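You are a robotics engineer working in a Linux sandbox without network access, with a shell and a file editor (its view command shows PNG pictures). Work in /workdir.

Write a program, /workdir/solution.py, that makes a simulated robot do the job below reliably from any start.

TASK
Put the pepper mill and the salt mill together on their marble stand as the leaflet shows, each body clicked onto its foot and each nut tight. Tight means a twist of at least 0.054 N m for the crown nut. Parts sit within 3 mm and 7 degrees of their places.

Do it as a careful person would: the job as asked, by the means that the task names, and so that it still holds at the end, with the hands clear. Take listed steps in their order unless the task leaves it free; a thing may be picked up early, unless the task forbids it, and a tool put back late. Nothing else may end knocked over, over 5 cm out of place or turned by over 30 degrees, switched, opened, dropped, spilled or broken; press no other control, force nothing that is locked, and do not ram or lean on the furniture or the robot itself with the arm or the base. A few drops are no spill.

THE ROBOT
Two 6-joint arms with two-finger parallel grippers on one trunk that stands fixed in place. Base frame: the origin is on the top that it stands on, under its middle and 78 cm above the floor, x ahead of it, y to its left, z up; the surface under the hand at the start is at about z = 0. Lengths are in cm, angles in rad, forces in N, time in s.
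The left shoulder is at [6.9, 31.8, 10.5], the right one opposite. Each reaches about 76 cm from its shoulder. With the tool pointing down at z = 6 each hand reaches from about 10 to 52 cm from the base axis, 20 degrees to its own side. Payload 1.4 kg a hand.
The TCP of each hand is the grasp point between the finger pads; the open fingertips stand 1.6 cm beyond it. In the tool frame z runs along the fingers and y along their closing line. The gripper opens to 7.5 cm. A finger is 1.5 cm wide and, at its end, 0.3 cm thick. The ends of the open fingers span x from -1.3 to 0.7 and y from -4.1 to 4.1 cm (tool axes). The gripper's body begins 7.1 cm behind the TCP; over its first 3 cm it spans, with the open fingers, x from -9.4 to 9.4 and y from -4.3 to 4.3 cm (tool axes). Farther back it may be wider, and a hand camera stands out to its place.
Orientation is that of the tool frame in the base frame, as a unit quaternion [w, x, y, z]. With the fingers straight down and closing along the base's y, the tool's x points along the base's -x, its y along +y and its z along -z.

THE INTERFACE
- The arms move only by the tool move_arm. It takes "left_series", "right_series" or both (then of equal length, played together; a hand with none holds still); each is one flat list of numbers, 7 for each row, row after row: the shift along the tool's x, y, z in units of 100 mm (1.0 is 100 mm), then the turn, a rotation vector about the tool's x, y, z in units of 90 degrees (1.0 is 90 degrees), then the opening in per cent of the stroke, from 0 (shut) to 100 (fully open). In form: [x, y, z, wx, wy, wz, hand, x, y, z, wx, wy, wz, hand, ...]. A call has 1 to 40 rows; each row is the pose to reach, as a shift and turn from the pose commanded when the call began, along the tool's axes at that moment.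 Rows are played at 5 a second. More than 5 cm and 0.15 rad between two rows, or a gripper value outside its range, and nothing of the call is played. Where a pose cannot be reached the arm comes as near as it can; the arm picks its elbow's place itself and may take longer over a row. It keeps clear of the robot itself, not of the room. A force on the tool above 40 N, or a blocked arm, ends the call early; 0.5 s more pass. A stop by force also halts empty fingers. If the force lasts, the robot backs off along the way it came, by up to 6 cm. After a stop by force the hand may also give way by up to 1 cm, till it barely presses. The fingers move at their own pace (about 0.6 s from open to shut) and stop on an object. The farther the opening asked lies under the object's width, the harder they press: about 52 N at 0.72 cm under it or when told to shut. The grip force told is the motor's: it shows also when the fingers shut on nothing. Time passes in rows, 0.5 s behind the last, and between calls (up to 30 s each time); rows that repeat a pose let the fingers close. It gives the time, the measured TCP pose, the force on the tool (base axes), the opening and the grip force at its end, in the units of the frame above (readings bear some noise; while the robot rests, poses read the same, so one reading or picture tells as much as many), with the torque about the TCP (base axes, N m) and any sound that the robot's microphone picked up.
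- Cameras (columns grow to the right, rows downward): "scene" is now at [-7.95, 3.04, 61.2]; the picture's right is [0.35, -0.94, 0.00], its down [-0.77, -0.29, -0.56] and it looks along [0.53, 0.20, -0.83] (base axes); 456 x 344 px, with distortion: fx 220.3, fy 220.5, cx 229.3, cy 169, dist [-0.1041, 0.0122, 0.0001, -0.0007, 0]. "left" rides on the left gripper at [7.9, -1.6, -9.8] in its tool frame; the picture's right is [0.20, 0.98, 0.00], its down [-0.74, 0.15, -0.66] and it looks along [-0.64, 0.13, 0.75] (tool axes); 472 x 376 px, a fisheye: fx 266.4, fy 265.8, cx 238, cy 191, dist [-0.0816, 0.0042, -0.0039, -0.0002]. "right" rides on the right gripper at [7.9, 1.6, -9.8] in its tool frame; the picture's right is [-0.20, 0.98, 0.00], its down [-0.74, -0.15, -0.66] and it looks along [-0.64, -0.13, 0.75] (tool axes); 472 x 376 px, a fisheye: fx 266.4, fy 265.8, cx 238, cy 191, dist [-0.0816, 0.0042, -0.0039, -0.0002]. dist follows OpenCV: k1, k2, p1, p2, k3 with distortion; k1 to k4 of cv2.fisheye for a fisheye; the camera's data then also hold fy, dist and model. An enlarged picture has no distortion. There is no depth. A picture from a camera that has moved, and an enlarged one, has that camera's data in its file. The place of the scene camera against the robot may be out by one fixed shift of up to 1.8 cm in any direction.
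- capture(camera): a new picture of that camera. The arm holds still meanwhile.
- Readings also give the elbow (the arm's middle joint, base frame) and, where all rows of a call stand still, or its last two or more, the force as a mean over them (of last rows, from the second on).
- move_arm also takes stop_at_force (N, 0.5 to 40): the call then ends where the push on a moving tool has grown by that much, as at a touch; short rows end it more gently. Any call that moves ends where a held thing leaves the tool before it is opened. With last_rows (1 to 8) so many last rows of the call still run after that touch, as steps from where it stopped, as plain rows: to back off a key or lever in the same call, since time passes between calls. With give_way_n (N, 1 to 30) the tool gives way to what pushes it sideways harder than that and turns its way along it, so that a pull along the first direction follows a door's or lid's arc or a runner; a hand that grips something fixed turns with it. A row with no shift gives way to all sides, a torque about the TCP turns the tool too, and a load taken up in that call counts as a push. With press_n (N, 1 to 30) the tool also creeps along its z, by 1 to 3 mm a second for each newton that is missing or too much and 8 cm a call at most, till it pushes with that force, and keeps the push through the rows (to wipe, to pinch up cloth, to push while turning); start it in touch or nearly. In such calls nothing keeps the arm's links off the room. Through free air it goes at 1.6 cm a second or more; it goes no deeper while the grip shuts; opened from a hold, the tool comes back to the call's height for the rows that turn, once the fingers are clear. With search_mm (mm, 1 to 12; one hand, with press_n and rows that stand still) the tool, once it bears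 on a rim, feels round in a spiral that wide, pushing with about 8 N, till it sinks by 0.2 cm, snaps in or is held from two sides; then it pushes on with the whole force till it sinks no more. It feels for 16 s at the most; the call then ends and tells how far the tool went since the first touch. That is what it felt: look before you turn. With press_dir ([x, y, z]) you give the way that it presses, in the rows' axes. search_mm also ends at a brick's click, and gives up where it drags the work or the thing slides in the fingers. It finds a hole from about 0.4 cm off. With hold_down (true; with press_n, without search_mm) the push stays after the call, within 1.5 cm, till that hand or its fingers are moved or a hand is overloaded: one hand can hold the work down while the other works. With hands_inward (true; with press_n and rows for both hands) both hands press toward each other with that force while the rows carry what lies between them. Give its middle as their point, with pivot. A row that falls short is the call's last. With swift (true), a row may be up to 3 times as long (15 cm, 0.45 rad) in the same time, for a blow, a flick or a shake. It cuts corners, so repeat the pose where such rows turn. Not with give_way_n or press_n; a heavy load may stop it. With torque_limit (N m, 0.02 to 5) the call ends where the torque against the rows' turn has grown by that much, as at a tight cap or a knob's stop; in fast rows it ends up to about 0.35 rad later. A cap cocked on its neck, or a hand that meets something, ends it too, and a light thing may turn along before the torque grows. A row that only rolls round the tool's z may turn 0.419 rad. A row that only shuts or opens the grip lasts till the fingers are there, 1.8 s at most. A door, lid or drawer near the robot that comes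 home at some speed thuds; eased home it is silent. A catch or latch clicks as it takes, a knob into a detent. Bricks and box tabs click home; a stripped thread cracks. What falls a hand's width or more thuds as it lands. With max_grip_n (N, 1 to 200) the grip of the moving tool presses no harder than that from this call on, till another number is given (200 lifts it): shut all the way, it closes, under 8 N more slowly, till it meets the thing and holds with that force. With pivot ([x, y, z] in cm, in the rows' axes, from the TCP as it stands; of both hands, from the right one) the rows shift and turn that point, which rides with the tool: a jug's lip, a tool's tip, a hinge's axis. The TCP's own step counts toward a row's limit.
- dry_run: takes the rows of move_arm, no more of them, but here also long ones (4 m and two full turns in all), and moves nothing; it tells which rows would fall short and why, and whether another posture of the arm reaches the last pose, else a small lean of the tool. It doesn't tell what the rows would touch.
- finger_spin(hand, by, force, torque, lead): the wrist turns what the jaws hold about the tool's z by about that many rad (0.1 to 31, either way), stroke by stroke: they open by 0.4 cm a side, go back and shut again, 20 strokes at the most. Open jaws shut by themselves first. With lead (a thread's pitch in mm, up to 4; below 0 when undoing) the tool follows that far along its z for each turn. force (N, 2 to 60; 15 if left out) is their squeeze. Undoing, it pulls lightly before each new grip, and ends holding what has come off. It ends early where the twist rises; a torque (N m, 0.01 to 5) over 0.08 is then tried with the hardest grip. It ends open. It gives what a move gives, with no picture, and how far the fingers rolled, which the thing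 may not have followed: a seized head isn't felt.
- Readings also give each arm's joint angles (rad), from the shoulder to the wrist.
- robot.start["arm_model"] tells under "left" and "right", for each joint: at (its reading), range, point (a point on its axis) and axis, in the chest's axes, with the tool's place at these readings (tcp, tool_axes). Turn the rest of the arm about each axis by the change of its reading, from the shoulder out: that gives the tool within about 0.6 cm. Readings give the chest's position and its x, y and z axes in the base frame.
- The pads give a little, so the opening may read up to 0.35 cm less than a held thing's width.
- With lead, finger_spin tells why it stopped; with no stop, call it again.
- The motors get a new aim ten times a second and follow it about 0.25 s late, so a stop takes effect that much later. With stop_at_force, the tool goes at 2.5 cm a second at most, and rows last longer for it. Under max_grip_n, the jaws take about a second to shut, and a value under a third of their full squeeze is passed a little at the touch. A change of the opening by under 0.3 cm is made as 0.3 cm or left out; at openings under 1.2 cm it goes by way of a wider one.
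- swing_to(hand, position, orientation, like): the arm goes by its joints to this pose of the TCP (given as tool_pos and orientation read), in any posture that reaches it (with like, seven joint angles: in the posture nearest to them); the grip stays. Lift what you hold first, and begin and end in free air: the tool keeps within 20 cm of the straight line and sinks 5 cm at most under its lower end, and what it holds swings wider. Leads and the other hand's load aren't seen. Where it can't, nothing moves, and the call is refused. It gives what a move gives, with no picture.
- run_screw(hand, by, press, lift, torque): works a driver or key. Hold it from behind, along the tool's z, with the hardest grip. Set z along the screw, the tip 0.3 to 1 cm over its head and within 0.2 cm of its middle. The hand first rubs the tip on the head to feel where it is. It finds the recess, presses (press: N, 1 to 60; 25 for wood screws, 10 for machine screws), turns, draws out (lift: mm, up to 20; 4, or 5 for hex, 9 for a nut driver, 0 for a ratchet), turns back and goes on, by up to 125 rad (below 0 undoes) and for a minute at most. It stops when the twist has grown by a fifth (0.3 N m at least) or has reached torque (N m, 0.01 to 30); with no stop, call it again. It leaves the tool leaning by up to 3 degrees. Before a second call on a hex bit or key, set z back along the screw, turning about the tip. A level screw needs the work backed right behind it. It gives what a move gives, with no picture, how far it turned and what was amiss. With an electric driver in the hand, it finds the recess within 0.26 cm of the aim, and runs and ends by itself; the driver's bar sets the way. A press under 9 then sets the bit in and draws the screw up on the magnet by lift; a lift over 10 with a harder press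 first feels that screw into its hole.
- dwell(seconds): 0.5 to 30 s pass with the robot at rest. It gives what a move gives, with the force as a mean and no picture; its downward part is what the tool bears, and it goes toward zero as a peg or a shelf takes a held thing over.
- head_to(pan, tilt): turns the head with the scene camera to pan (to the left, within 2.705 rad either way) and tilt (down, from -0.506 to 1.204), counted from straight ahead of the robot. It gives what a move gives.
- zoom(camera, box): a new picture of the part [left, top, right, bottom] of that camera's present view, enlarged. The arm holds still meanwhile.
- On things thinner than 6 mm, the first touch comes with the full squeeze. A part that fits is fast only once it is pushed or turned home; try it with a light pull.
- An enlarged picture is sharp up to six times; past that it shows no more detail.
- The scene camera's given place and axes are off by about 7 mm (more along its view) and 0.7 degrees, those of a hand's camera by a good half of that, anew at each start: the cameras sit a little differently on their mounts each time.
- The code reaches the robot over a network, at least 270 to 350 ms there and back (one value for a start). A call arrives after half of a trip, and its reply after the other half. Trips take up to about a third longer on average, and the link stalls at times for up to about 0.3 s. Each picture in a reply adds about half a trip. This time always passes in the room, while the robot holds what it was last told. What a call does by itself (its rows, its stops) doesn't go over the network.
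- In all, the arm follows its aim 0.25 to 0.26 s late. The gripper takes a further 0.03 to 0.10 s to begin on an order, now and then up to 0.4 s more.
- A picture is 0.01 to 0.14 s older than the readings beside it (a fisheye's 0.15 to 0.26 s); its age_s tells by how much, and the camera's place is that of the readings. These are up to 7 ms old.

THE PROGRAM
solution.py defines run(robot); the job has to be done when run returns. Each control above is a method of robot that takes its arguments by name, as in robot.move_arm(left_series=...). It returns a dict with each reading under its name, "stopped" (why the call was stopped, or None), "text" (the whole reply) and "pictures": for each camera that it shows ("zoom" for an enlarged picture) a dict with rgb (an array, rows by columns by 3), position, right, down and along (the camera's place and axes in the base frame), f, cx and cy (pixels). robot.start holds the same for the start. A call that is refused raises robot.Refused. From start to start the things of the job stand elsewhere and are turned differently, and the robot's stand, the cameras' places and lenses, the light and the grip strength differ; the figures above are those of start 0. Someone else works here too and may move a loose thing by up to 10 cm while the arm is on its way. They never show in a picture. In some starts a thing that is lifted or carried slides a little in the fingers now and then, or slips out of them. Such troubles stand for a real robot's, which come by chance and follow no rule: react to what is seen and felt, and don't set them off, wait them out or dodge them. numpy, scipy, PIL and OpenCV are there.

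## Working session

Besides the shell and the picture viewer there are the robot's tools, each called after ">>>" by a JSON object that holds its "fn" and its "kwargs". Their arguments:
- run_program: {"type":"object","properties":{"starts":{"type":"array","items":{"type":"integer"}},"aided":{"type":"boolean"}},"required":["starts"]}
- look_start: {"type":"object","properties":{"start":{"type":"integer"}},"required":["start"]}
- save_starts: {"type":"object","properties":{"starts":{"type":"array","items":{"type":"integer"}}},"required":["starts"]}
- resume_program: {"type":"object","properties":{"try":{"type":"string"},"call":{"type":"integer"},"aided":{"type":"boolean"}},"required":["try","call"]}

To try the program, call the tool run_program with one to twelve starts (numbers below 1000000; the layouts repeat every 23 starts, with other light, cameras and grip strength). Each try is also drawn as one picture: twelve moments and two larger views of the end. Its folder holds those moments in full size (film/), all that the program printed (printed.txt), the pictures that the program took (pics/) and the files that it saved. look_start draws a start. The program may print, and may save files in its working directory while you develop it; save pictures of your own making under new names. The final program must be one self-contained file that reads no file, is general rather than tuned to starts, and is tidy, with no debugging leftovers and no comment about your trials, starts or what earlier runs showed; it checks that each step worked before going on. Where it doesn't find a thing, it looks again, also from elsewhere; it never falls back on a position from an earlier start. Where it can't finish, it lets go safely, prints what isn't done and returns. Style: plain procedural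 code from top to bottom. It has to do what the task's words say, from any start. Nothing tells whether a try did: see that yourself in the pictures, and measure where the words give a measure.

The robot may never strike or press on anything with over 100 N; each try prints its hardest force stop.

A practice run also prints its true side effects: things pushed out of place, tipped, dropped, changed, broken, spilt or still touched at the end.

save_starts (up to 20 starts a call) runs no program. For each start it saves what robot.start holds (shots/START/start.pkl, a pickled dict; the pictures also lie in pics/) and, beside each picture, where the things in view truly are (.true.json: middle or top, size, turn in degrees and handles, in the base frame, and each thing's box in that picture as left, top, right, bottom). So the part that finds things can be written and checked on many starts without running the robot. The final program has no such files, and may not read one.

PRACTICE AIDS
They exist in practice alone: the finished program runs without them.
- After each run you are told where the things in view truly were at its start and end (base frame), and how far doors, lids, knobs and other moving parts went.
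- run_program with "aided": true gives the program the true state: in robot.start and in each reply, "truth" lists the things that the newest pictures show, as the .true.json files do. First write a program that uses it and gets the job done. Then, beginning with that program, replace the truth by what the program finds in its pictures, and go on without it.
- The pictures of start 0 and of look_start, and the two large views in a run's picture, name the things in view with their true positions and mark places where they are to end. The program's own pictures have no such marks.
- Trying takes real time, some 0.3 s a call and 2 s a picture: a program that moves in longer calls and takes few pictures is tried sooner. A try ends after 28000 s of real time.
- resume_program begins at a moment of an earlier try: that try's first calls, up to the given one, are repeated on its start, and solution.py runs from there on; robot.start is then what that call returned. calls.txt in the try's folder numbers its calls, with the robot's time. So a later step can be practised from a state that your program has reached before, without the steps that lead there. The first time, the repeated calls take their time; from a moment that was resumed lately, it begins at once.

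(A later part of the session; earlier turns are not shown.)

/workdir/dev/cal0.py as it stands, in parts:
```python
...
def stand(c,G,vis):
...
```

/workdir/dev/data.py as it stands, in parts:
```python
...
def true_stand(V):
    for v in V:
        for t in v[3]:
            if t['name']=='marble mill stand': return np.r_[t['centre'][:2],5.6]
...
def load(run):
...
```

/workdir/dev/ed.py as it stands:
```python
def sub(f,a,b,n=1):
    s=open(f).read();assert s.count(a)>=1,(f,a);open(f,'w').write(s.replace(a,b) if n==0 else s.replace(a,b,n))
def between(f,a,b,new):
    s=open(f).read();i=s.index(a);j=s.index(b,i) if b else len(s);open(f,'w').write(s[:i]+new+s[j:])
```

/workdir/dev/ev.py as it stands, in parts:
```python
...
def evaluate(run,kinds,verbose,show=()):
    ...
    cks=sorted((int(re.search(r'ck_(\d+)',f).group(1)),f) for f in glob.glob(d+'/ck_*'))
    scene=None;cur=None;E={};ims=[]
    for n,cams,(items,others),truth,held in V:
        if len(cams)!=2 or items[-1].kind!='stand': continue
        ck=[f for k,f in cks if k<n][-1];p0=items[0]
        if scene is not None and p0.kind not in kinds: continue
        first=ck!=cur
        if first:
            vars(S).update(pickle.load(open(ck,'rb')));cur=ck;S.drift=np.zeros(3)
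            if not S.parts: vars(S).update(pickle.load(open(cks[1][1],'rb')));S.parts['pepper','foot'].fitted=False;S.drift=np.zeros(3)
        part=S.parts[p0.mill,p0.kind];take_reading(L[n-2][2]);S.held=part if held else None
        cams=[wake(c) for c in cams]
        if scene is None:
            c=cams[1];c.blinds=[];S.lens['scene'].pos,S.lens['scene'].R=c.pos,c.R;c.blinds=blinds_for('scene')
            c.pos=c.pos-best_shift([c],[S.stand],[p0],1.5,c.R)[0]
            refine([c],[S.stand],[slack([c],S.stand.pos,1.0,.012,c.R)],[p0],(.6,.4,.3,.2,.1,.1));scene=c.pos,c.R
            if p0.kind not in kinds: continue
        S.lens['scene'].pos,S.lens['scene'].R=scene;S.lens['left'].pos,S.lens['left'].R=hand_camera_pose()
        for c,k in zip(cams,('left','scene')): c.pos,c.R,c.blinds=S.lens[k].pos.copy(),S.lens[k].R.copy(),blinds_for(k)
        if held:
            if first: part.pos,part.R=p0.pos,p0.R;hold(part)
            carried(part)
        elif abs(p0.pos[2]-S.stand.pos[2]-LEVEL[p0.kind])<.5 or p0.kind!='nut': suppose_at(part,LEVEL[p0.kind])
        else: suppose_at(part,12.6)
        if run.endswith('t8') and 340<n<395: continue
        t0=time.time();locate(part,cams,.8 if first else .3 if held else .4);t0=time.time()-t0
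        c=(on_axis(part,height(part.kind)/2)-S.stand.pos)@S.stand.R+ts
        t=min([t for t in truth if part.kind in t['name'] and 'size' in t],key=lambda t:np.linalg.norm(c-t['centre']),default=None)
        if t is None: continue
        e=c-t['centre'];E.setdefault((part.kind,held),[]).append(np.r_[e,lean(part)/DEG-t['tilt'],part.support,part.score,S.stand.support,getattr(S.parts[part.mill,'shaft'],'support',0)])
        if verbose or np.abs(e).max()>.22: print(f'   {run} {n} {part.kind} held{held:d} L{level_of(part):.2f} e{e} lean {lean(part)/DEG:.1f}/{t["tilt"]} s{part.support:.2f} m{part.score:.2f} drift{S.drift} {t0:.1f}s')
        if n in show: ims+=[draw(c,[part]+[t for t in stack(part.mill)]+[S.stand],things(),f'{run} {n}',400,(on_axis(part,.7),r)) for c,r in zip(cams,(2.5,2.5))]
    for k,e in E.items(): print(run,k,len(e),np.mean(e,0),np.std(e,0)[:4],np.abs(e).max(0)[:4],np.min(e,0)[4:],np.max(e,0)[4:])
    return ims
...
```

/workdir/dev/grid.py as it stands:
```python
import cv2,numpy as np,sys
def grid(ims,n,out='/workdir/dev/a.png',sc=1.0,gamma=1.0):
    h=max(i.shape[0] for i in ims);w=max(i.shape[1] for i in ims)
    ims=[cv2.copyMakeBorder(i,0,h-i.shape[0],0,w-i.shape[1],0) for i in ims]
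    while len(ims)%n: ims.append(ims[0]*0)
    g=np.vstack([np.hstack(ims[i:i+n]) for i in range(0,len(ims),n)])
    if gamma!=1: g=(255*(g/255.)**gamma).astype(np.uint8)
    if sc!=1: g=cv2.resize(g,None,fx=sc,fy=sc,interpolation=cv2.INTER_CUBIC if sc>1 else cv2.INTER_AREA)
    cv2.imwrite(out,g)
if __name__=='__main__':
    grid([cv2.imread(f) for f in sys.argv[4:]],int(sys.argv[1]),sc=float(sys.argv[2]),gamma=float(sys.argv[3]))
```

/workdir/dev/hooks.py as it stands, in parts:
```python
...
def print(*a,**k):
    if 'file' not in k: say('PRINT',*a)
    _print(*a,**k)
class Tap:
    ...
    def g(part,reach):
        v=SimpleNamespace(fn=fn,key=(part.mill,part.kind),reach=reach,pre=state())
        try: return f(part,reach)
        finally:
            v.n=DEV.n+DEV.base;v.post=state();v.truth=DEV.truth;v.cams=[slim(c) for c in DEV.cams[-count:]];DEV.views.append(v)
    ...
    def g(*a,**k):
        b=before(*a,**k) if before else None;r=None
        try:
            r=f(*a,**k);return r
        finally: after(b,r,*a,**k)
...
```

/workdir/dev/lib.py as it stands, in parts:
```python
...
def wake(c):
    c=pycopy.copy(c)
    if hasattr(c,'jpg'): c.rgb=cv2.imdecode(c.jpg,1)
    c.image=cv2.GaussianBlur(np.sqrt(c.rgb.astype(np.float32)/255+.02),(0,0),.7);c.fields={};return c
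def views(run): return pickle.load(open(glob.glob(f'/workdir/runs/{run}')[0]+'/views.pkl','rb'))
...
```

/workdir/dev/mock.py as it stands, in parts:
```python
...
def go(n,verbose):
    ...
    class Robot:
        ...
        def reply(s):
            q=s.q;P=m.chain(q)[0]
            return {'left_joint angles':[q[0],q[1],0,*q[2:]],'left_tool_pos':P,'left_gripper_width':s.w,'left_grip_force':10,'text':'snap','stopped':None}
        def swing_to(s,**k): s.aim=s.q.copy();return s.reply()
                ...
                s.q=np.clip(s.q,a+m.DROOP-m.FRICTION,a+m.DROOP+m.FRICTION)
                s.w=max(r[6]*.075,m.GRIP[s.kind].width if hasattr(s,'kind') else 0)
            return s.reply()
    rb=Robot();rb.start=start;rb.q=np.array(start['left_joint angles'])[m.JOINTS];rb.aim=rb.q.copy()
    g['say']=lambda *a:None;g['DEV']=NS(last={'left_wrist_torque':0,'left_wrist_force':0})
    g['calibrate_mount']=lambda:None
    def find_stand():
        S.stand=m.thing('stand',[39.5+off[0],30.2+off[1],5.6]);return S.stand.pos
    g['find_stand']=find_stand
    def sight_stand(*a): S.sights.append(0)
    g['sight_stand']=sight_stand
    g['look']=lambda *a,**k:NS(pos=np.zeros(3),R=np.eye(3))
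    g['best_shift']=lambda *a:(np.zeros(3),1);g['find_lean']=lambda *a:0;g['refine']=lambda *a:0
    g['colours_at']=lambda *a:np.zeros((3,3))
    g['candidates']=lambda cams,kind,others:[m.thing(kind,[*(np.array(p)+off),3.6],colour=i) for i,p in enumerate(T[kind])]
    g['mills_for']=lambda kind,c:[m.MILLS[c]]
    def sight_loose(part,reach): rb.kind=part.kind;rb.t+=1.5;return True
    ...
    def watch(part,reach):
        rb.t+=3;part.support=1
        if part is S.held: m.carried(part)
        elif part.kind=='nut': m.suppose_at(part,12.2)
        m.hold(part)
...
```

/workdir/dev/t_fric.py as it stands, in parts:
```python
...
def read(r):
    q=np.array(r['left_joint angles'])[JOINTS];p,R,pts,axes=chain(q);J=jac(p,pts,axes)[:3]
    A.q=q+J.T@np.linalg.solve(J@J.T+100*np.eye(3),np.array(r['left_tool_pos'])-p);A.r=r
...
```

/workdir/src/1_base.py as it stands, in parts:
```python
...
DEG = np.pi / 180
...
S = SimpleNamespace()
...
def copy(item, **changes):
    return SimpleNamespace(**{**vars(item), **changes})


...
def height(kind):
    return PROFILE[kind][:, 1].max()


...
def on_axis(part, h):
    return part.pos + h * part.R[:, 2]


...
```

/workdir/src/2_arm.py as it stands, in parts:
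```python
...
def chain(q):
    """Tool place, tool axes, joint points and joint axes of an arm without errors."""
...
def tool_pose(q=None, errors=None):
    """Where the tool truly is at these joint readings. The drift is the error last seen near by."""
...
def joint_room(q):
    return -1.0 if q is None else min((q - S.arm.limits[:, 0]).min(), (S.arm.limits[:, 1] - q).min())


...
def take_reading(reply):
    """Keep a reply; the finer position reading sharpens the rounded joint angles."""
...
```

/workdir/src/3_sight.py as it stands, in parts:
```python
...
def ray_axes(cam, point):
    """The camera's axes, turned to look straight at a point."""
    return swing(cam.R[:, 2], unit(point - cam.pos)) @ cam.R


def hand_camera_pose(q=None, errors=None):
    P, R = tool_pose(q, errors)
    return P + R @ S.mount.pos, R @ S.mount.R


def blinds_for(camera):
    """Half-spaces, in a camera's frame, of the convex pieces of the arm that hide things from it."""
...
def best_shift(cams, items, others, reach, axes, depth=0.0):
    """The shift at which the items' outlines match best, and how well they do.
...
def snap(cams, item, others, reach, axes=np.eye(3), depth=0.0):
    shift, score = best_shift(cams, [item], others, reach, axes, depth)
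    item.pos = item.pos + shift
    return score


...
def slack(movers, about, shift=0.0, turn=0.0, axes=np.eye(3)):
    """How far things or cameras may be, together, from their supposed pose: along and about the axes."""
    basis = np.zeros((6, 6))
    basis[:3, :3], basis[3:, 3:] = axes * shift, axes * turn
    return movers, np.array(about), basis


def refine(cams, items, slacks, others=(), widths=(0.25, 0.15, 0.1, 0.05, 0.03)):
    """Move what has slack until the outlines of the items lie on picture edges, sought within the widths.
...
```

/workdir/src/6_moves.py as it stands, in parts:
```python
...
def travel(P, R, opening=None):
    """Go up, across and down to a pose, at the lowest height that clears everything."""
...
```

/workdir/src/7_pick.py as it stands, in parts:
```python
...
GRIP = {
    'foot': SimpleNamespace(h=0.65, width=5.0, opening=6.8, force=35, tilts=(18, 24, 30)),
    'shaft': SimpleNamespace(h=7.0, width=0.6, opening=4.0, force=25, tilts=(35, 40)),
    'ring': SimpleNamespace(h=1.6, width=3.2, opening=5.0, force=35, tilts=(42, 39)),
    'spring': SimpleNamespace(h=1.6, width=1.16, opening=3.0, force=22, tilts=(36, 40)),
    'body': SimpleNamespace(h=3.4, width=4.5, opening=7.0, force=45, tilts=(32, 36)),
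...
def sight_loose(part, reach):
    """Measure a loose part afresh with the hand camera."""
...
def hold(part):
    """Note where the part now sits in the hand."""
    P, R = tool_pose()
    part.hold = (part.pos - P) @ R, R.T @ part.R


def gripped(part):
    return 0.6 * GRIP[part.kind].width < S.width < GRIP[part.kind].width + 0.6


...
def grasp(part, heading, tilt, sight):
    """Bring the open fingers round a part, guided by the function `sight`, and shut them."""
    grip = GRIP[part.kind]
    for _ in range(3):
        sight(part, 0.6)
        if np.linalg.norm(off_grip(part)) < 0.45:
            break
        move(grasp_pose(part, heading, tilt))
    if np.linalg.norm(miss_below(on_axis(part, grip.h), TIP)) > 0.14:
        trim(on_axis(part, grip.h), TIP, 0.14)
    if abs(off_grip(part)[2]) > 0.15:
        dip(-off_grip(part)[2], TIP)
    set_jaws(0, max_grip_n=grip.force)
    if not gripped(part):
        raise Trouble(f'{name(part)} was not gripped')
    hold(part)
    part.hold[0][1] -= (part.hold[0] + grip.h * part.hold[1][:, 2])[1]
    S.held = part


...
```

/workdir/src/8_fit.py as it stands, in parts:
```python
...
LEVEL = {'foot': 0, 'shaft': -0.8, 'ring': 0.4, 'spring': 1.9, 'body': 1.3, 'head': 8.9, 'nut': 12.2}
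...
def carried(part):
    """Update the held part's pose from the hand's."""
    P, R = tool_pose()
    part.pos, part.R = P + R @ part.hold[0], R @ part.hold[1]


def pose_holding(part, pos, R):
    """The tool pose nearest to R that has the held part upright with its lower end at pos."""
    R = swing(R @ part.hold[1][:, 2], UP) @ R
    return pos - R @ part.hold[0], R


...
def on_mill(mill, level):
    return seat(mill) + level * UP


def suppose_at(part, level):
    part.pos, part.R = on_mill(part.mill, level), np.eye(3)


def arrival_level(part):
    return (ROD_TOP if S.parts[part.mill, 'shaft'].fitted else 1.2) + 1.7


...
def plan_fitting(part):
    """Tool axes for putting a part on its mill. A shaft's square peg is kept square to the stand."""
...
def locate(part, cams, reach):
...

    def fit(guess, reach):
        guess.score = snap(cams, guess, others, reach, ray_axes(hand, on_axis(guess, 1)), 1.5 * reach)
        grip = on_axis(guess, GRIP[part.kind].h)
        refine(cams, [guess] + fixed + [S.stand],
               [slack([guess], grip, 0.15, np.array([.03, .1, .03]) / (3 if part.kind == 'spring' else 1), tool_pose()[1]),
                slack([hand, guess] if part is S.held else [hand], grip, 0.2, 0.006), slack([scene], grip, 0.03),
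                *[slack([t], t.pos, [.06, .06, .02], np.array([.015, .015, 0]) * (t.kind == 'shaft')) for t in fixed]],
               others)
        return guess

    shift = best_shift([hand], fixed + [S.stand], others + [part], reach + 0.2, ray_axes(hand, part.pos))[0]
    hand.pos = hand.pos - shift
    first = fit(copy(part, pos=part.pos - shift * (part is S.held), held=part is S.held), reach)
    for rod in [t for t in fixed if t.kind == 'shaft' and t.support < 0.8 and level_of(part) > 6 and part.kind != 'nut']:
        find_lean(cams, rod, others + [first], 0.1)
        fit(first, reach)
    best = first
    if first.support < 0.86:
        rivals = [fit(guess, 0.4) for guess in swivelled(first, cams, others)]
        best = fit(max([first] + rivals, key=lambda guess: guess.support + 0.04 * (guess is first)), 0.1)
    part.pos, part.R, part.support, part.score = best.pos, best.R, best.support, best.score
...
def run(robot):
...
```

View /workdir/dev/a.png

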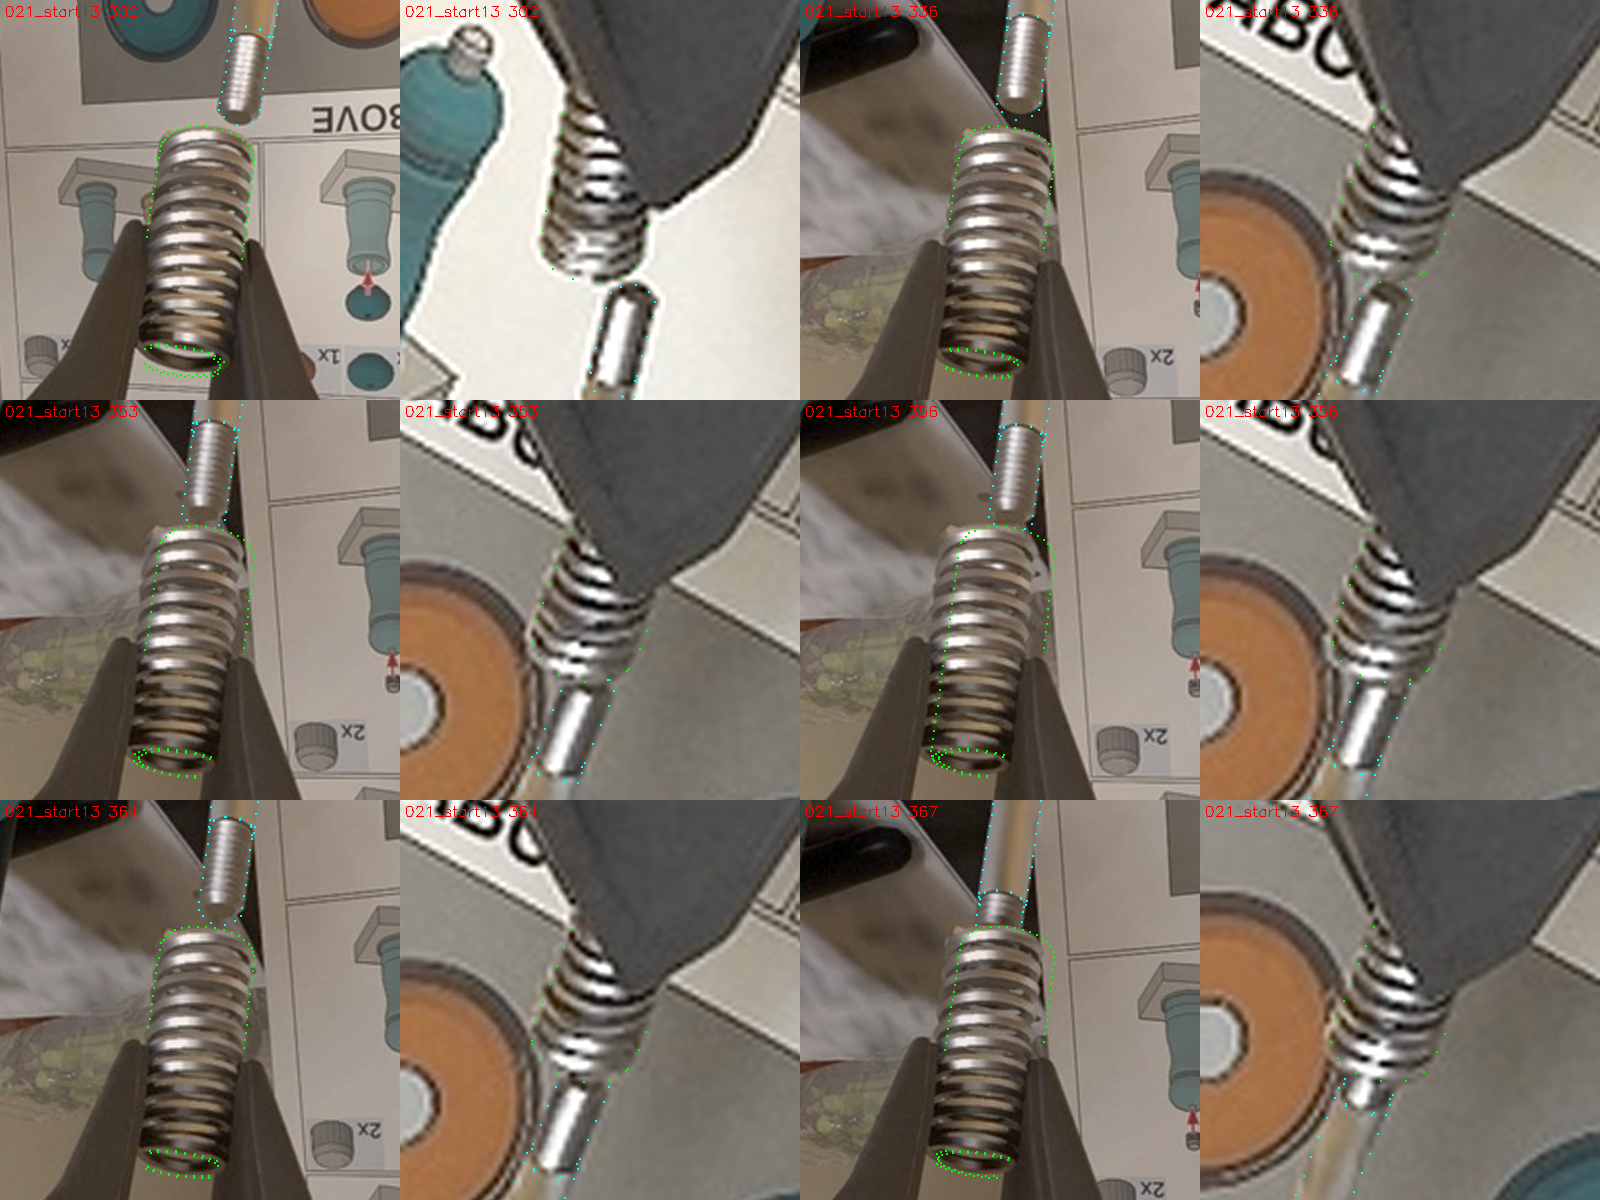

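```bash
cd /workdir/dev && python3 - <<'E'
exec(open('/workdir/dev/ed.py').read())
f='/workdir/dev/ev.py'
sub(f,"part.support,part.score,S.stand.support,getattr(S.parts[part.mill,'shaft'],'support',0)])","part.support,(part.hold[0]+GRIP[part.kind].h*part.hold[1][:,2])[1],part.hold[1][1,2]/DEG])")
sub(f,"np.std(e,0)[:4],np.abs(e).max(0)[:4],np.min(e,0)[4:],np.max(e,0)[4:])","np.std(e,0),np.abs(e).max(0)[:4])")
E
export OMP_NUM_THREADS=1; (python3 ev.py 0,8 all > /tmp/o1 2>&1 &) ; python3 ev.py 13,2 all | grep True;  cat /tmp/o1 | grep True
```

```text
021_start13 ('foot', True) 8 [-0.04 -0.03  0.04 -0.03  0.79  0.   -0.63] [0.04 0.03 0.03 0.4  0.03 0.   0.47] [0.12 0.11 0.09 0.69]
021_start13 ('shaft', True) 21 [ 0.01 -0.03  0.04 -0.08  0.93 -0.    0.92] [0.04 0.04 0.04 0.53 0.02 0.02 1.08] [0.09 0.09 0.11 1.11]
021_start13 ('ring', True) 9 [-0.02 -0.04 -0.01  0.44  0.93  0.   -0.14] [0.04 0.03 0.04 0.27 0.03 0.01 0.98] [0.09 0.1  0.08 1.02]
021_start13 ('spring', True) 22 [ 0.08 -0.1   0.02 -0.62  0.88  0.02 -0.46] [0.13 0.03 0.1  0.9  0.07 0.07 0.39] [0.39 0.15 0.18 1.99]
021_start13 ('body', True) 9 [-0.01 -0.05  0.02  0.43  0.95 -0.01  0.65] [0.03 0.03 0.05 0.33 0.01 0.01 0.16] [0.05 0.09 0.08 0.87]
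021_start13 ('head', True) 13 [ 0.   -0.07 -0.01 -0.05  0.95  0.02 -1.05] [0.06 0.04 0.05 0.64 0.01 0.01 0.2 ] [0.11 0.15 0.12 1.77]
021_start13 ('nut', True) 12 [ 0.01 -0.06 -0.    0.05  0.95  0.01  0.2 ] [0.05 0.03 0.05 0.86 0.03 0.01 0.34] [0.09 0.14 0.12 1.27]
021_start2 ('foot', True) 10 [ 0.02  0.01 -0.    0.26  0.77  0.05  0.18] [0.03 0.03 0.03 0.23 0.04 0.02 0.33] [0.07 0.05 0.09 0.58]
021_start2 ('shaft', True) 14 [0.02 0.   0.03 0.15 0.9  0.05 0.02] [0.03 0.04 0.02 0.51 0.03 0.01 0.1 ] [0.08 0.08 0.07 0.92]
021_start2 ('ring', True) 5 [ 0.02  0.03 -0.04  1.67  0.92  0.05 -1.36] [0.03 0.02 0.07 1.93 0.04 0.01 0.06] [0.06 0.06 0.11 5.5 ]
021_start0 ('foot', True) 9 [-0.04 -0.03  0.05  0.21  0.73  0.02  0.19] [0.04 0.03 0.06 0.48 0.05 0.   0.19] [0.12 0.08 0.16 1.02]
021_start0 ('shaft', True) 12 [-0.05 -0.02  0.09 -0.03  0.92  0.    0.14] [0.05 0.04 0.06 0.46 0.03 0.01 0.08] [0.21 0.09 0.25 0.95]
021_start0 ('ring', True) 4 [-0.03  0.   -0.    0.01  0.86  0.02 -0.6 ] [0.03 0.03 0.06 0.5  0.08 0.01 0.14] [0.07 0.05 0.07 0.82]
021_start8 ('foot', True) 10 [-0.03 -0.01  0.02  0.14  0.75  0.04 -0.47] [0.04 0.03 0.04 0.45 0.03 0.01 0.63] [0.11 0.07 0.08 0.8 ]
021_start8 ('shaft', True) 11 [-0.08  0.    0.09 -0.33  0.93  0.02 -0.17] [0.04 0.04 0.05 0.25 0.02 0.01 0.15] [0.17 0.07 0.24 0.8 ]
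021_start8 ('ring', True) 16 [-0.03 -0.02  0.01  0.75  0.93  0.04 -0.14] [0.05 0.03 0.05 1.84 0.04 0.01 0.5 ] [0.09 0.06 0.11 7.53]
021_start8 ('spring', True) 32 [-0.09 -0.    0.17 -0.75  0.89  0.04  0.33] [0.07 0.03 0.05 2.66 0.04 0.01 0.08] [0.23 0.08 0.3  8.16]
```

```bash
cd /workdir && python3 - <<'E'
exec(open('/workdir/dev/ed.py').read())
f='src/8_fit.py'
between(f,"    def fit(guess, reach):","    shift = best_shift([hand]",'''    axes, held = tool_pose()[1], part is S.held
    swivel = np.array([.02, .1, .02]) / (2 if part.kind == 'spring' else 1)

    def fit(guess, reach):
        if held:
            guess.score = snap(cams, guess, others, 1.3 * reach, axes[:, [0, 2, 1]])
        else:
            guess.score = snap(cams, guess, others, reach, ray_axes(hand, on_axis(guess, 1)), 1.5 * reach)
        grip = on_axis(guess, GRIP[part.kind].h)
        refine(cams, [guess] + fixed + [S.stand],
               [slack([guess], grip, [.15, .01 if held else .15, .15], swivel, axes),
                slack([hand, guess] if held else [hand], grip, 0.2, 0.006), slack([scene], grip, 0.03),
                *[slack([t], t.pos, [.06, .06, .02], np.array([.015, .015, 0]) * (t.kind == 'shaft')) for t in fixed]],
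               others)
        return guess

''')
sub(f,"first = fit(copy(part, pos=part.pos - shift * (part is S.held), held=part is S.held), reach)","first = fit(copy(part, pos=part.pos - shift * held, held=held), reach)")
sub(f,"> 1]\n\n    axes","> 1]\n    axes")
sub('dev/ev.py',"part.pos,part.R=p0.pos,p0.R;hold(part)","part.pos,part.R=p0.pos,p0.R;hold(part);part.hold[0][1]-=(part.hold[0]+GRIP[part.kind].h*part.hold[1][:,2])[1]")
E
cd dev; export OMP_NUM_THREADS=1; (python3 ev.py 0,8 all > /tmp/o1 2>&1 &) ; python3 ev.py 13,2 all | grep -v False;  cat /tmp/o1 | grep -v False
```

```text
   021_start13 317 spring held0 L2.07 e[ 0.92 -0.46 -0.93] lean 0.4/0 s0.67 m0.29 drift[-0.04 -0.04 -0.13] 1.2s
021_start13 ('foot', True) 8 [-0.03 -0.03  0.04 -0.09  0.79  0.01 -0.7 ] [0.04 0.03 0.04 0.44 0.02 0.01 0.51] [0.12 0.1  0.09 0.73]
021_start13 ('shaft', True) 21 [ 0.01 -0.03  0.04  0.03  0.92  0.    0.81] [0.04 0.04 0.05 0.63 0.06 0.02 1.03] [0.09 0.09 0.16 2.08]
021_start13 ('ring', True) 9 [-0.02 -0.04 -0.    0.45  0.93  0.   -0.15] [0.04 0.03 0.04 0.27 0.03 0.01 1.01] [0.09 0.1  0.07 1.02]
021_start13 ('spring', True) 22 [ 0.05 -0.11  0.02 -0.12  0.89 -0.   -0.23] [0.08 0.03 0.09 0.92 0.05 0.   0.4 ] [0.2  0.16 0.15 2.03]
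021_start13 ('body', True) 9 [-0.   -0.05  0.01  0.43  0.96 -0.    0.67] [0.03 0.03 0.05 0.35 0.01 0.   0.17] [0.05 0.08 0.07 0.88]
021_start13 ('head', True) 13 [-0.01 -0.07 -0.01  0.07  0.94  0.01 -0.84] [0.08 0.04 0.06 0.42 0.03 0.   0.18] [0.21 0.15 0.11 0.87]
021_start13 ('nut', True) 12 [ 0.01 -0.07 -0.   -0.1   0.94  0.    0.41] [0.05 0.03 0.05 0.9  0.03 0.   0.45] [0.08 0.16 0.12 1.21]
   021_start2 200 ring held1 L3.10 e[-0.26 -0.03  0.19] lean 6.7/0 s0.71 m0.49 drift[0.14 0.12 0.01] 2.3s
   021_start2 204 ring held1 L3.11 e[-0.25 -0.07  0.2 ] lean 6.5/0 s0.78 m0.53 drift[0.16 0.1  0.02] 2.1s
021_start2 ('foot', True) 10 [-0.01 -0.01  0.01  0.36  0.73  0.02  0.52] [0.05 0.03 0.03 0.5  0.03 0.02 0.49] [0.1  0.05 0.06 1.65]
021_start2 ('shaft', True) 14 [-0.05 -0.02  0.04 -0.16  0.9   0.01 -0.55] [0.03 0.04 0.02 0.54 0.03 0.   0.07] [0.1  0.1  0.07 1.05]
021_start2 ('ring', True) 5 [-0.15 -0.02  0.11  2.29  0.74 -0.02 -1.74] [0.1  0.03 0.08 3.83 0.05 0.   0.83] [0.26 0.07 0.2  6.71]
   021_start0 158 shaft held1 L1.25 e[-0.2   0.1   0.25] lean 2.1/1 s0.91 m0.56 drift[ 0.1  -0.25 -0.03] 0.5s
021_start0 ('foot', True) 9 [-0.01 -0.02  0.06  0.35  0.68  0.05 -0.16] [0.06 0.03 0.06 0.65 0.08 0.02 0.19] [0.12 0.07 0.13 1.55]
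021_start0 ('shaft', True) 12 [-0.05 -0.02  0.09 -0.11  0.91  0.    0.09] [0.05 0.04 0.06 0.5  0.03 0.   0.1 ] [0.2  0.1  0.25 1.1 ]
021_start0 ('ring', True) 4 [-0.06 -0.    0.01  0.09  0.86  0.   -0.63] [0.03 0.04 0.06 0.56 0.08 0.   0.2 ] [0.1  0.06 0.08 1.02]
   021_start8 117 shaft held1 L1.44 e[-0.2  -0.08  0.24] lean 0.6/1 s0.88 m0.57 drift[ 0.19  0.12 -0.01] 0.5s
   021_start8 280 spring held1 L13.44 e[-0.25 -0.06  0.24] lean 0.9/1 s0.70 m0.21 drift[0.14 0.1  0.27] 1.1s
   021_start8 283 spring held1 L13.45 e[-0.19 -0.01  0.25] lean 2.6/0 s0.77 m0.23 drift[0.13 0.13 0.26] 1.7s
   021_start8 286 spring held1 L13.52 e[-0.31 -0.04  0.31] lean 5.6/3 s0.94 m0.27 drift[0.22 0.22 0.28] 1.2s
   021_start8 289 spring held1 L13.81 e[-0.23 -0.01  0.2 ] lean 6.4/4 s0.87 m0.28 drift[0.14 0.22 0.08] 0.6s
   021_start8 298 spring held1 L14.03 e[-0.14 -0.01  0.22] lean 3.5/1 s0.84 m0.23 drift[0.13 0.16 0.07] 1.1s
   021_start8 304 spring held1 L13.54 e[-0.28 -0.01  0.34] lean 2.3/1 s0.92 m0.24 drift[0.2  0.07 0.24] 0.6s
   021_start8 310 spring held1 L13.47 e[-0.27  0.03  0.26] lean 2.8/2 s0.93 m0.23 drift[0.26 0.21 0.25] 1.6s
   021_start8 327 spring held1 L13.36 e[-0.17 -0.05  0.25] lean 5.3/10 s0.82 m0.25 drift[0.13 0.21 0.23] 1.7s
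   021_start8 335 spring held1 L14.23 e[-0.13 -0.02  0.22] lean 5.3/10 s0.87 m0.24 drift[0.11 0.14 0.16] 0.6s
   021_start8 338 spring held1 L13.33 e[-0.15 -0.08  0.23] lean 4.4/9 s0.91 m0.27 drift[0.11 0.14 0.25] 0.6s
   021_start8 416 spring held1 L13.39 e[-0.07 -0.05  0.29] lean 3.0/2 s0.92 m0.24 drift[0.29 0.09 0.33] 1.2s
021_start8 ('foot', True) 10 [-0.05 -0.01  0.04  0.17  0.73  0.03 -0.38] [0.05 0.03 0.05 0.48 0.03 0.01 0.55] [0.16 0.07 0.16 0.81]
021_start8 ('shaft', True) 11 [-0.11 -0.    0.1  -0.6   0.93  0.   -0.37] [0.05 0.04 0.05 0.36 0.02 0.   0.12] [0.2  0.08 0.24 1.34]
021_start8 ('ring', True) 16 [-0.07 -0.01  0.02  0.92  0.91  0.03 -0.2 ] [0.04 0.03 0.05 1.94 0.05 0.01 0.57] [0.13 0.05 0.12 7.87]
021_start8 ('spring', True) 32 [-0.14 -0.01  0.19  0.17  0.86  0.01 -0.23] [0.08 0.03 0.06 2.19 0.07 0.01 0.36] [0.31 0.08 0.34 5.43]
```

```bash
cd /workdir && python3 - <<'E'
exec(open('/workdir/dev/ed.py').read())
f='src/8_fit.py'
between(f,"    axes, held = tool_pose()[1]","        refine(cams, [guess]",'''    axes, held = tool_pose()[1], part is S.held
    # A spring's outline is ragged, so a held one is taken to be midway between the jaws.
    centred = held and part.kind == 'spring'
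    swivel = np.array([.03, .1, .03]) / (3 if part.kind == 'spring' else 1)

    def fit(guess, reach):
        if centred:
            guess.score = snap(cams, guess, others, 1.3 * reach, axes[:, [0, 2, 1]])
        else:
            guess.score = snap(cams, guess, others, reach, ray_axes(hand, on_axis(guess, 1)), 1.5 * reach)
        grip = on_axis(guess, GRIP[part.kind].h)
''')
sub(f,"[.15, .01 if held else .15, .15]","[.15, .015 if centred else .15, .15]")
sub(f,"""    P, R = tool_pose()
    S.drift = S.drift""","""    if held and not centred and part.support > 0.7:
        S.mount.pos[1] -= 0.2 * np.clip(off_middle(part), -0.1, 0.1)
    P, R = tool_pose()
    S.drift = S.drift""")
f='src/7_pick.py'
sub(f,"    part.hold[0][1] -= (part.hold[0] + grip.h * part.hold[1][:, 2])[1]\n","    part.hold[0][1] -= off_middle(part)\n")
sub(f,"def gripped(part):",'''def off_middle(part):
    """How far a held part seems to be from the middle of the jaws."""
    return (part.hold[0] + GRIP[part.kind].h * part.hold[1][:, 2])[1]


def gripped(part):''')
sub('dev/ev.py',"            vars(S).update(pickle.load(open(ck,'rb')));cur=ck;S.drift=np.zeros(3)","            vars(S).update(pickle.load(open(ck,'rb')));cur=ck;S.drift=np.zeros(3);S.mount.pos[1]-={'0':.02,'2':.05,'8':.04,'3':0}[run[-1]]")
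E
cd dev; export OMP_NUM_THREADS=1; (python3 ev.py 8 spring > /tmp/o1 2>&1 &) ; python3 ev.py 13 spring ; sleep 15; cat /tmp/o1 | grep -v False
```

```text
   021_start13 317 spring held0 L2.07 e[ 0.92 -0.46 -0.93] lean 0.3/0 s0.66 m0.29 drift[-0.04 -0.04 -0.13] 1.9s
021_start13 ('spring', True) 22 [ 0.05 -0.11  0.01 -0.56  0.89 -0.01 -0.28] [0.08 0.03 0.09 0.82 0.05 0.01 0.37] [0.2  0.15 0.14 1.91]
021_start13 ('spring', False) 2 [ 0.46 -0.26 -0.47  0.35  0.74  0.01 -1.3 ] [0.46 0.19 0.46 0.03 0.07 0.12 1.33] [0.92 0.46 0.93 0.38]
   021_start8 310 spring held1 L13.43 e[-0.21  0.04  0.23] lean 1.3/2 s0.87 m0.24 drift[0.26 0.27 0.26] 1.7s
   021_start8 327 spring held1 L13.33 e[-0.07 -0.06  0.23] lean 1.9/10 s0.77 m0.26 drift[0.15 0.25 0.24] 1.8s
   021_start8 338 spring held1 L13.33 e[-0.07 -0.08  0.23] lean 1.5/9 s0.88 m0.26 drift[0.12 0.19 0.28] 1.2s
   021_start8 416 spring held1 L13.37 e[-0.01 -0.05  0.27] lean 1.9/2 s0.90 m0.24 drift[0.27 0.16 0.37] 1.1s
021_start8 ('spring', True) 32 [-0.08 -0.01  0.16 -0.93  0.89  0.    0.28] [0.07 0.03 0.05 2.77 0.04 0.   0.1 ] [0.22 0.08 0.27 8.85]
```

```bash
cd /workdir/dev && cat > /tmp/sl.py <<'E'
import sys;sys.path.insert(0,'/workdir/dev')
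import lib,re
from lib import *
from data import true_stand
G=vars(lib)
for run in sys.argv[1:]:
    V=views(run);ts=true_stand(V);d=f'/workdir/runs/{run}';L=pickle.load(open(d+'/log.pkl','rb'))
    cks=sorted((int(re.search(r'ck_(\d+)',f).group(1)),f) for f in glob.glob(d+'/ck_*'));cur=None
    for n,cams,(items,others),truth,held in V:
        if len(cams)!=1 or items[0].kind not in LEVEL or n<cks[1][0]: continue
        ck=[f for k,f in cks if k<n][-1];p0=items[0];first=ck!=cur
        if first: vars(S).update(pickle.load(open(ck,'rb')));cur=ck;S.drift=np.zeros(3);k=0
        k+=1
        if k>4: continue
        part=S.parts[p0.mill,p0.kind];take_reading(L[n-1][2]);c=wake(cams[0]);S.lens['left'].pos,S.lens['left'].R=hand_camera_pose()
        c.pos,c.R,c.blinds=S.lens['left'].pos.copy(),S.lens['left'].R.copy(),blinds_for('left');G['look']=lambda *a:c
        b=part.pos.copy()
        try: sight_loose(part,2. if first else .6)
        except Trouble as t: print(t)
        cc=(on_axis(part,height(part.kind)/2)-S.stand.pos)@S.stand.R+ts
        t=min([t for t in truth if part.kind in t['name'] and 'size' in t and 'holder' not in t['name']],key=lambda t:np.linalg.norm(cc-t['centre']))
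        print(run,n,part.kind,'d',part.pos-b,'e',cc-t['centre'],'vs old',part.pos-p0.pos,round(part.support,2))
E
export OMP_NUM_THREADS=1; (python3 /tmp/sl.py 021_start8 > /tmp/o1 2>&1 &) ; python3 /tmp/sl.py 021_start13 ; cat /tmp/o1
```

```text
021_start13 85 foot d [-0.41 -0.2   0.03] e [-0.25  0.24 -0.02] vs old [-0.01  0.    0.01] 0.75
021_start13 87 foot d [ 0.07 -0.07  0.07] e [-0.18  0.17  0.05] vs old [-0.01 -0.    0.01] 0.79
021_start13 111 shaft d [-0.19 -0.05 -0.08] e [ 0.49  1.21 -0.17] vs old [-0.01  0.11 -0.05] 0.88
021_start13 113 shaft d [-0.08 -0.15  0.02] e [ 0.41  1.07 -0.15] vs old [ 0.01  0.07 -0.04] 0.87
021_start13 182 shaft d [-0.61 -0.11 -0.03] e [-0.47  0.33 -0.01] vs old [-0.01  0.01 -0.06] 0.94
021_start13 184 shaft d [ 0.27 -0.25  0.09] e [-0.17  0.08  0.07] vs old [ 0.06 -0.01  0.04] 0.92
021_start13 186 shaft d [-0.02 -0.08 -0.03] e [-0.15  0.    0.05] vs old [ 0.12 -0.05  0.01] 0.92
021_start13 213 ring d [ 0.06 -0.22  0.27] e [ 0.15 -0.07  0.27] vs old [ 0.19 -0.21  0.2 ] 0.99
021_start13 215 ring d [ 0.05 -0.01  0.03] e [ 0.2  -0.08  0.3 ] vs old [ 0.01 -0.02  0.19] 0.97
021_start13 244 ring d [-0.3  -0.37 -0.04] e [-0.21  0.07 -0.04] vs old [ 0.   -0.01 -0.  ] 0.94
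021_start13 246 ring d [0.14 0.   0.03] e [-0.07  0.07 -0.01] vs old [-0.03  0.13  0.01] 0.91
021_start13 248 ring d [ 0.08 -0.03  0.  ] e [ 0.01  0.05 -0.01] vs old [-0.02  0.11  0.01] 0.91
021_start13 269 spring d [ 0.18 -0.19  0.03] e [ 0.25 -0.16  0.03] vs old [-0.05 -0.01  0.05] 0.85
021_start13 271 spring d [ 0.11 -0.08  0.08] e [ 0.36 -0.24  0.11] vs old [-0.65 -0.28  0.17] 0.72
021_start13 273 spring d [-0.15 -0.01  0.03] e [ 0.21 -0.25  0.14] vs old [-0.7  -0.31  0.21] 0.68
021_start13 319 spring d [-0.17 -0.11  0.08] e [-0.12 -0.17  0.08] vs old [-0.09 -0.09  0.08] 0.8
021_start13 321 spring d [ 0.24 -0.05  0.03] e [ 0.13 -0.22  0.11] vs old [-0.1  -0.09  0.04] 0.75
021_start13 323 spring d [0.07 0.07 0.09] e [ 0.2  -0.16  0.2 ] vs old [-0.17 -0.14  0.07] 0.76
021_start13 374 body d [-0.67 -0.49  0.03] e [-0.31 -0.31  0.03] vs old [ 0.03  0.02 -0.02] 0.93
021_start13 376 body d [ 0.31 -0.09  0.05] e [ 0.   -0.4   0.08] vs old [ 0.01  0.01 -0.  ] 0.89
021_start13 378 body d [ 0.12 -0.02  0.07] e [ 0.12 -0.41  0.16] vs old [ 0.01  0.01 -0.  ] 0.92
021_start13 408 body d [-0.89 -0.3  -0.12] e [-0.44  0.09 -0.12] vs old [ 0.1   0.   -0.05] 0.91
021_start13 410 body d [ 0.22 -0.14  0.1 ] e [-0.22 -0.05 -0.02] vs old [ 0.01 -0.   -0.  ] 0.89
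021_start13 412 body d [0.06 0.01 0.02] e [-0.16 -0.05 -0.  ] vs old [ 0.02  0.   -0.  ] 0.92
021_start13 414 body d [ 0.05  0.13 -0.05] e [-0.12  0.08 -0.05] vs old [ 0.02 -0.   -0.  ] 0.93
021_start13 449 head d [-0.46 -0.78  0.1 ] e [ 0.03 -0.39  0.05] vs old [ 0.05 -0.01 -0.05] 0.94
021_start13 451 head d [ 0.01 -0.01  0.08] e [ 0.04 -0.4   0.13] vs old [-0.01  0.    0.02] 0.9
021_start13 485 head d [-0.3  -0.64  0.17] e [ 0.09 -0.22  0.12] vs old [-0.    0.03 -0.03] 0.95
021_start13 487 head d [ 0.18 -0.12  0.11] e [ 0.26 -0.35  0.23] vs old [-0.01 -0.    0.01] 0.9
021_start13 518 nut d [ 0.05 -0.23  0.27] e [ 0.12 -0.18  0.27] vs old [-0.36  0.01  0.24] 0.82
021_start13 520 nut d [-0.24 -0.05  0.12] e [-0.12 -0.22  0.39] vs old [-0.2   0.03  0.09] 0.92
021_start13 623 nut d [-0.33 -0.24  0.4 ] e [-0.28 -0.28  0.4 ] vs old [-0.3  -0.04  0.19] 0.9
021_start13 625 nut d [ 0.11  0.03 -0.07] e [-0.17 -0.25  0.33] vs old [-0.15 -0.02  0.06] 0.9
021_start13 627 nut d [-0.01  0.14  0.03] e [-0.18 -0.11  0.36] vs old [-0.13 -0.02  0.05] 0.83
021_start8 75 foot d [-0.47 -0.06  0.04] e [-0.11  0.08 -0.01] vs old [-0.02 -0.    0.02] 0.72
021_start8 77 foot d [ 0.02 -0.14  0.07] e [-0.09 -0.06  0.06] vs old [-0.01 -0.    0.01] 0.73
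021_start8 105 shaft d [-0.56 -0.24 -0.01] e [-0.22 -0.08 -0.01] vs old [-0.06 -0.   -0.01] 0.89
021_start8 107 shaft d [-0.03 -0.22  0.01] e [-0.2  -0.28  0.01] vs old [-0.03 -0.02 -0.02] 0.91
021_start8 131 shaft d [-0.71  0.27 -0.  ] e [-0.48  0.3   0.  ] vs old [-0.02  0.03 -0.03] 0.92
021_start8 133 shaft d [ 0.23 -0.15  0.04] e [-0.22  0.11  0.05] vs old [-0.01  0.02 -0.03] 0.91
021_start8 135 shaft d [-0.03 -0.09  0.  ] e [-0.2   0.01  0.05] vs old [-0.04  0.04 -0.03] 0.91
021_start8 171 ring d [ 0.13 -0.11  0.3 ] e [0.2  0.23 0.3 ] vs old [ 0.26 -0.31  0.25] 0.87
021_start8 173 ring d [ 0.04 -0.18  0.03] e [0.24 0.06 0.32] vs old [ 0.48 -0.55  0.24] 0.85
021_start8 225 ring d [-0.26 -0.26  0.08] e [-0.14 -0.02  0.08] vs old [-0.02  0.19  0.05] 0.95
021_start8 227 ring d [ 0.15 -0.07 -0.03] e [ 0.01 -0.09  0.05] vs old [-0.04  0.17  0.04] 0.85
021_start8 252 spring d [ 0.02 -0.46  0.2 ] e [ 0.02 -0.31  0.2 ] vs old [-0.44 -0.23  0.25] 0.83
021_start8 254 spring d [ 0.06  0.03 -0.03] e [ 0.08 -0.27  0.18] vs old [-0.47 -0.25  0.16] 0.66
021_start8 256 spring d [0.22 0.07 0.08] e [ 0.3  -0.21  0.26] vs old [-0.19 -0.1   0.24] 0.66
021_start8 392 spring d [-0.07 -0.26  0.07] e [-0.15 -0.11  0.07] vs old [-0.12 -0.08  0.09] 0.76
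021_start8 394 spring d [ 0.27 -0.04  0.05] e [ 0.12 -0.15  0.12] vs old [-0.27 -0.16  0.09] 0.66
021_start8 396 spring d [0.11 0.03 0.04] e [ 0.23 -0.12  0.16] vs old [-0.28 -0.16  0.1 ] 0.69
the salt spring is not where it was
021_start8 452 spring d [-0.67 -0.67 -0.4 ] e [-4.93 10.01  0.56] vs old [-21.79  -7.66  -0.21] 0.0
```

```bash
cd /workdir/dev && python3 - <<'E'
exec(open('/workdir/dev/ed.py').read())
f='mock.py'
sub(f,"'left_grip_force':10,","'left_grip_force':10,'left_wrist_force':[0,0,0],")
sub(f,";return S.stand.pos",";return S.stand,None")
sub(f,"    g['find_stand']=find_stand","    g['find_stand']=find_stand;g['calibrate_scene']=lambda *a:0")
sub(f,"        elif part.kind=='nut': m.suppose_at(part,12.2)","        elif part.kind=='nut': m.suppose_at(part,12.2)")
E
export OMP_NUM_THREADS=1; (python3 mock.py 6 8 11 > /tmp/o1 2>&1 &) ; python3 mock.py 0v 2 15 21; cat /tmp/o1
```

```text
0 [0. 0.] Both mills are assembled.

 pfoot    turn  -36 tilt 18 gap 1.8 z24 | fit  -21 room 0.54 gap 0.8 z15 
 sfoot    turn   24 tilt 24 gap 2.4 z14 | fit  -28 room 0.69 gap 0.9 z17 
 pshaft   turn  -24 tilt 35 gap 2.3 z19 | fit   -4 room 0.69 gap 5.0 z17 
 sshaft   turn    0 tilt 35 gap 4.1 z22 | fit  -27 room 0.67 gap 3.6 z17 
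 pring    turn   60 tilt 42 gap 2.3 z22 | fit  -22 room 0.48 gap 1.7 z25 
 sring    turn  -72 tilt 42 gap 2.6 z15 | fit  -28 room 0.56 gap 1.7 z26 
 pspring  turn   24 tilt 36 gap 2.3 z23 | fit  -21 room 0.36 gap 2.8 z25 
 sspring  turn    0 tilt 36 gap 2.4 z16 | fit  -28 room 0.42 gap 2.8 z24 
 pbody    turn    0 tilt 32 gap 2.1 z22 | fit  -21 room 0.20 gap 3.4 z26 
 sbody    turn   24 tilt 32 gap 2.5 z22 | fit   -8 room 0.30 gap 2.2 z26 
 phead    turn  -36 tilt 25 gap 3.9 z23 | fit  -21 room 0.17 gap 3.0 z24 
 shead    turn  -48 tilt 25 gap 4.5 z22 | fit  -28 room 0.21 gap 2.6 z23 
 pnut     turn  -60 tilt 24 gap 2.5 z23 | fit  -21 room 0.17 gap 4.8 z23 ft 57 ft -57 
 snut     turn  -48 tilt 24 gap 5.7 z24 | fit  -28 room 0.21 gap 4.9 z25 ft 57 ft -57 z26
   sim 1245 calls 239 cpu 43
2 [-5.  5.] Both mills are assembled.
   sim 1228 calls 234 cpu 41
15 [-5. -5.] Both mills are assembled.
   sim 1231 calls 238 cpu 40
21 [ -5. -10.] Both mills are assembled.
   sim 1241 calls 240 cpu 37
6 [ 0. -5.] Both mills are assembled.
   sim 1248 calls 243 cpu 43
8 [  0. -10.] Both mills are assembled.
   sim 1223 calls 237 cpu 43
11 [-5.  0.] Both mills are assembled.
   sim 1234 calls 238 cpu 39
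```

```bash
cd /workdir/dev && grep -n -B4 -A3 'no free way' ../runs/021_start0/trace.txt | cut -c1-150 | head -20; cat > /tmp/a.py <<'E'
import sys;sys.path.insert(0,'/workdir/dev')
import lib
from lib import *
G=vars(lib)
d='/workdir/runs/021_start0';L=pickle.load(open(d+'/log.pkl','rb'));V=views('021_start0')
vars(S).update(pickle.load(open(d+'/ck_0208_sring.pkl','rb')));S.drift=np.zeros(3)
v=[v for v in V if v[0]>208 and v[2][0][0].kind=='ring'];print([x[0] for x in v])
part=S.parts['salt','ring'];n=[x[0] for x in v if x[0]<220][-1];part.pos=[x for x in v if x[0]==n][0][2][0][0].pos
take_reading(L[n][2]);hold(part);S.held=part
for k in range(n,n+8): print(k,L[k][0],L[k][2].get('left_tool_pos'),L[k][2].get('left_joint angles'))
take_reading(L[int(sys.argv[1])][2]);S.aim=S.q.copy();G['play']=lambda a,o=None:print(len(a),max(chain(q)[0][2] for q in a),min(joint_room(q) for q in a))
R=plan_fitting(part);travel(*pose_holding(part,on_mill('salt',arrival_level(part)),R))
E
python3 /tmp/a.py 215
```

```text
83-[212 440s] sight ring d [ 0.16  0.02 -0.02] z -0.02 s 0.7 off [ 0.14 -0.05  0.02] | T [26.5, 24.7, 4.9] y-90 t0 L-2.0
84-[214 447s] trim [ 0.13 -0.05] -> [-0.03 -0.05] 2
85-[216 452s] == picked the salt ring 3.09 heading -86
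86-[216 452s] fit heading -29
87:[216 452s] PRINT there is no free way for the hand; trying again
88:[220 461s] PRINT Stopped: there is no free way for the hand. Not done: salt ring, pepper spring, salt spring, pepper body, salt body, pepper head, 
89-[220 461s] real 1131 cpu 88
[210, 212]Traceback (most recent call last):
  File "/tmp/a.py", line 9, in <module>
    take_reading(L[n][2]);hold(part);S.held=part
    ~~~~~~~~~~~~^^^^^^^^^
  File "src", line 244, in take_reading
KeyError: 'left_joint angles'
```

```bash
cd /workdir/dev && sed -i 's/take_reading(L\[n\]\[2\]);hold/take_reading(L[215][2]);hold/' /tmp/a.py && python3 /tmp/a.py 216
```

```text
[210, 212]
212 zoom None None
213 move_arm [26.25, 25.5, 6.38] [-0.143, -0.18, 0.0, 2.283, 1.155, 0.873, -1.716]
214 move_arm [26.41, 25.49, 6.38] [-0.143, -0.182, 0.0, 2.283, 1.147, 0.871, -1.71]
215 move_arm [26.39, 25.46, 6.38] [-0.143, -0.182, 0.0, 2.283, 1.148, 0.871, -1.709]
216 move_arm [26.57, 25.48, 10.01] [-0.141, -0.206, 0.0, 2.155, 1.299, 0.871, -1.709]
217 move_arm [26.65, 25.58, 9.99] [-0.147, -0.211, 0.0, 2.159, 1.293, 0.871, -1.71]
218 move_arm [26.52, 25.45, 6.38] [-0.141, -0.175, 0.0, 2.278, 1.147, 0.869, -1.709]
219 move_arm [26.5, 25.46, 6.4] [-0.141, -0.175, 0.0, 2.278, 1.148, 0.871, -1.709]
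17 25.53835934652899 0.08861387610013005
```

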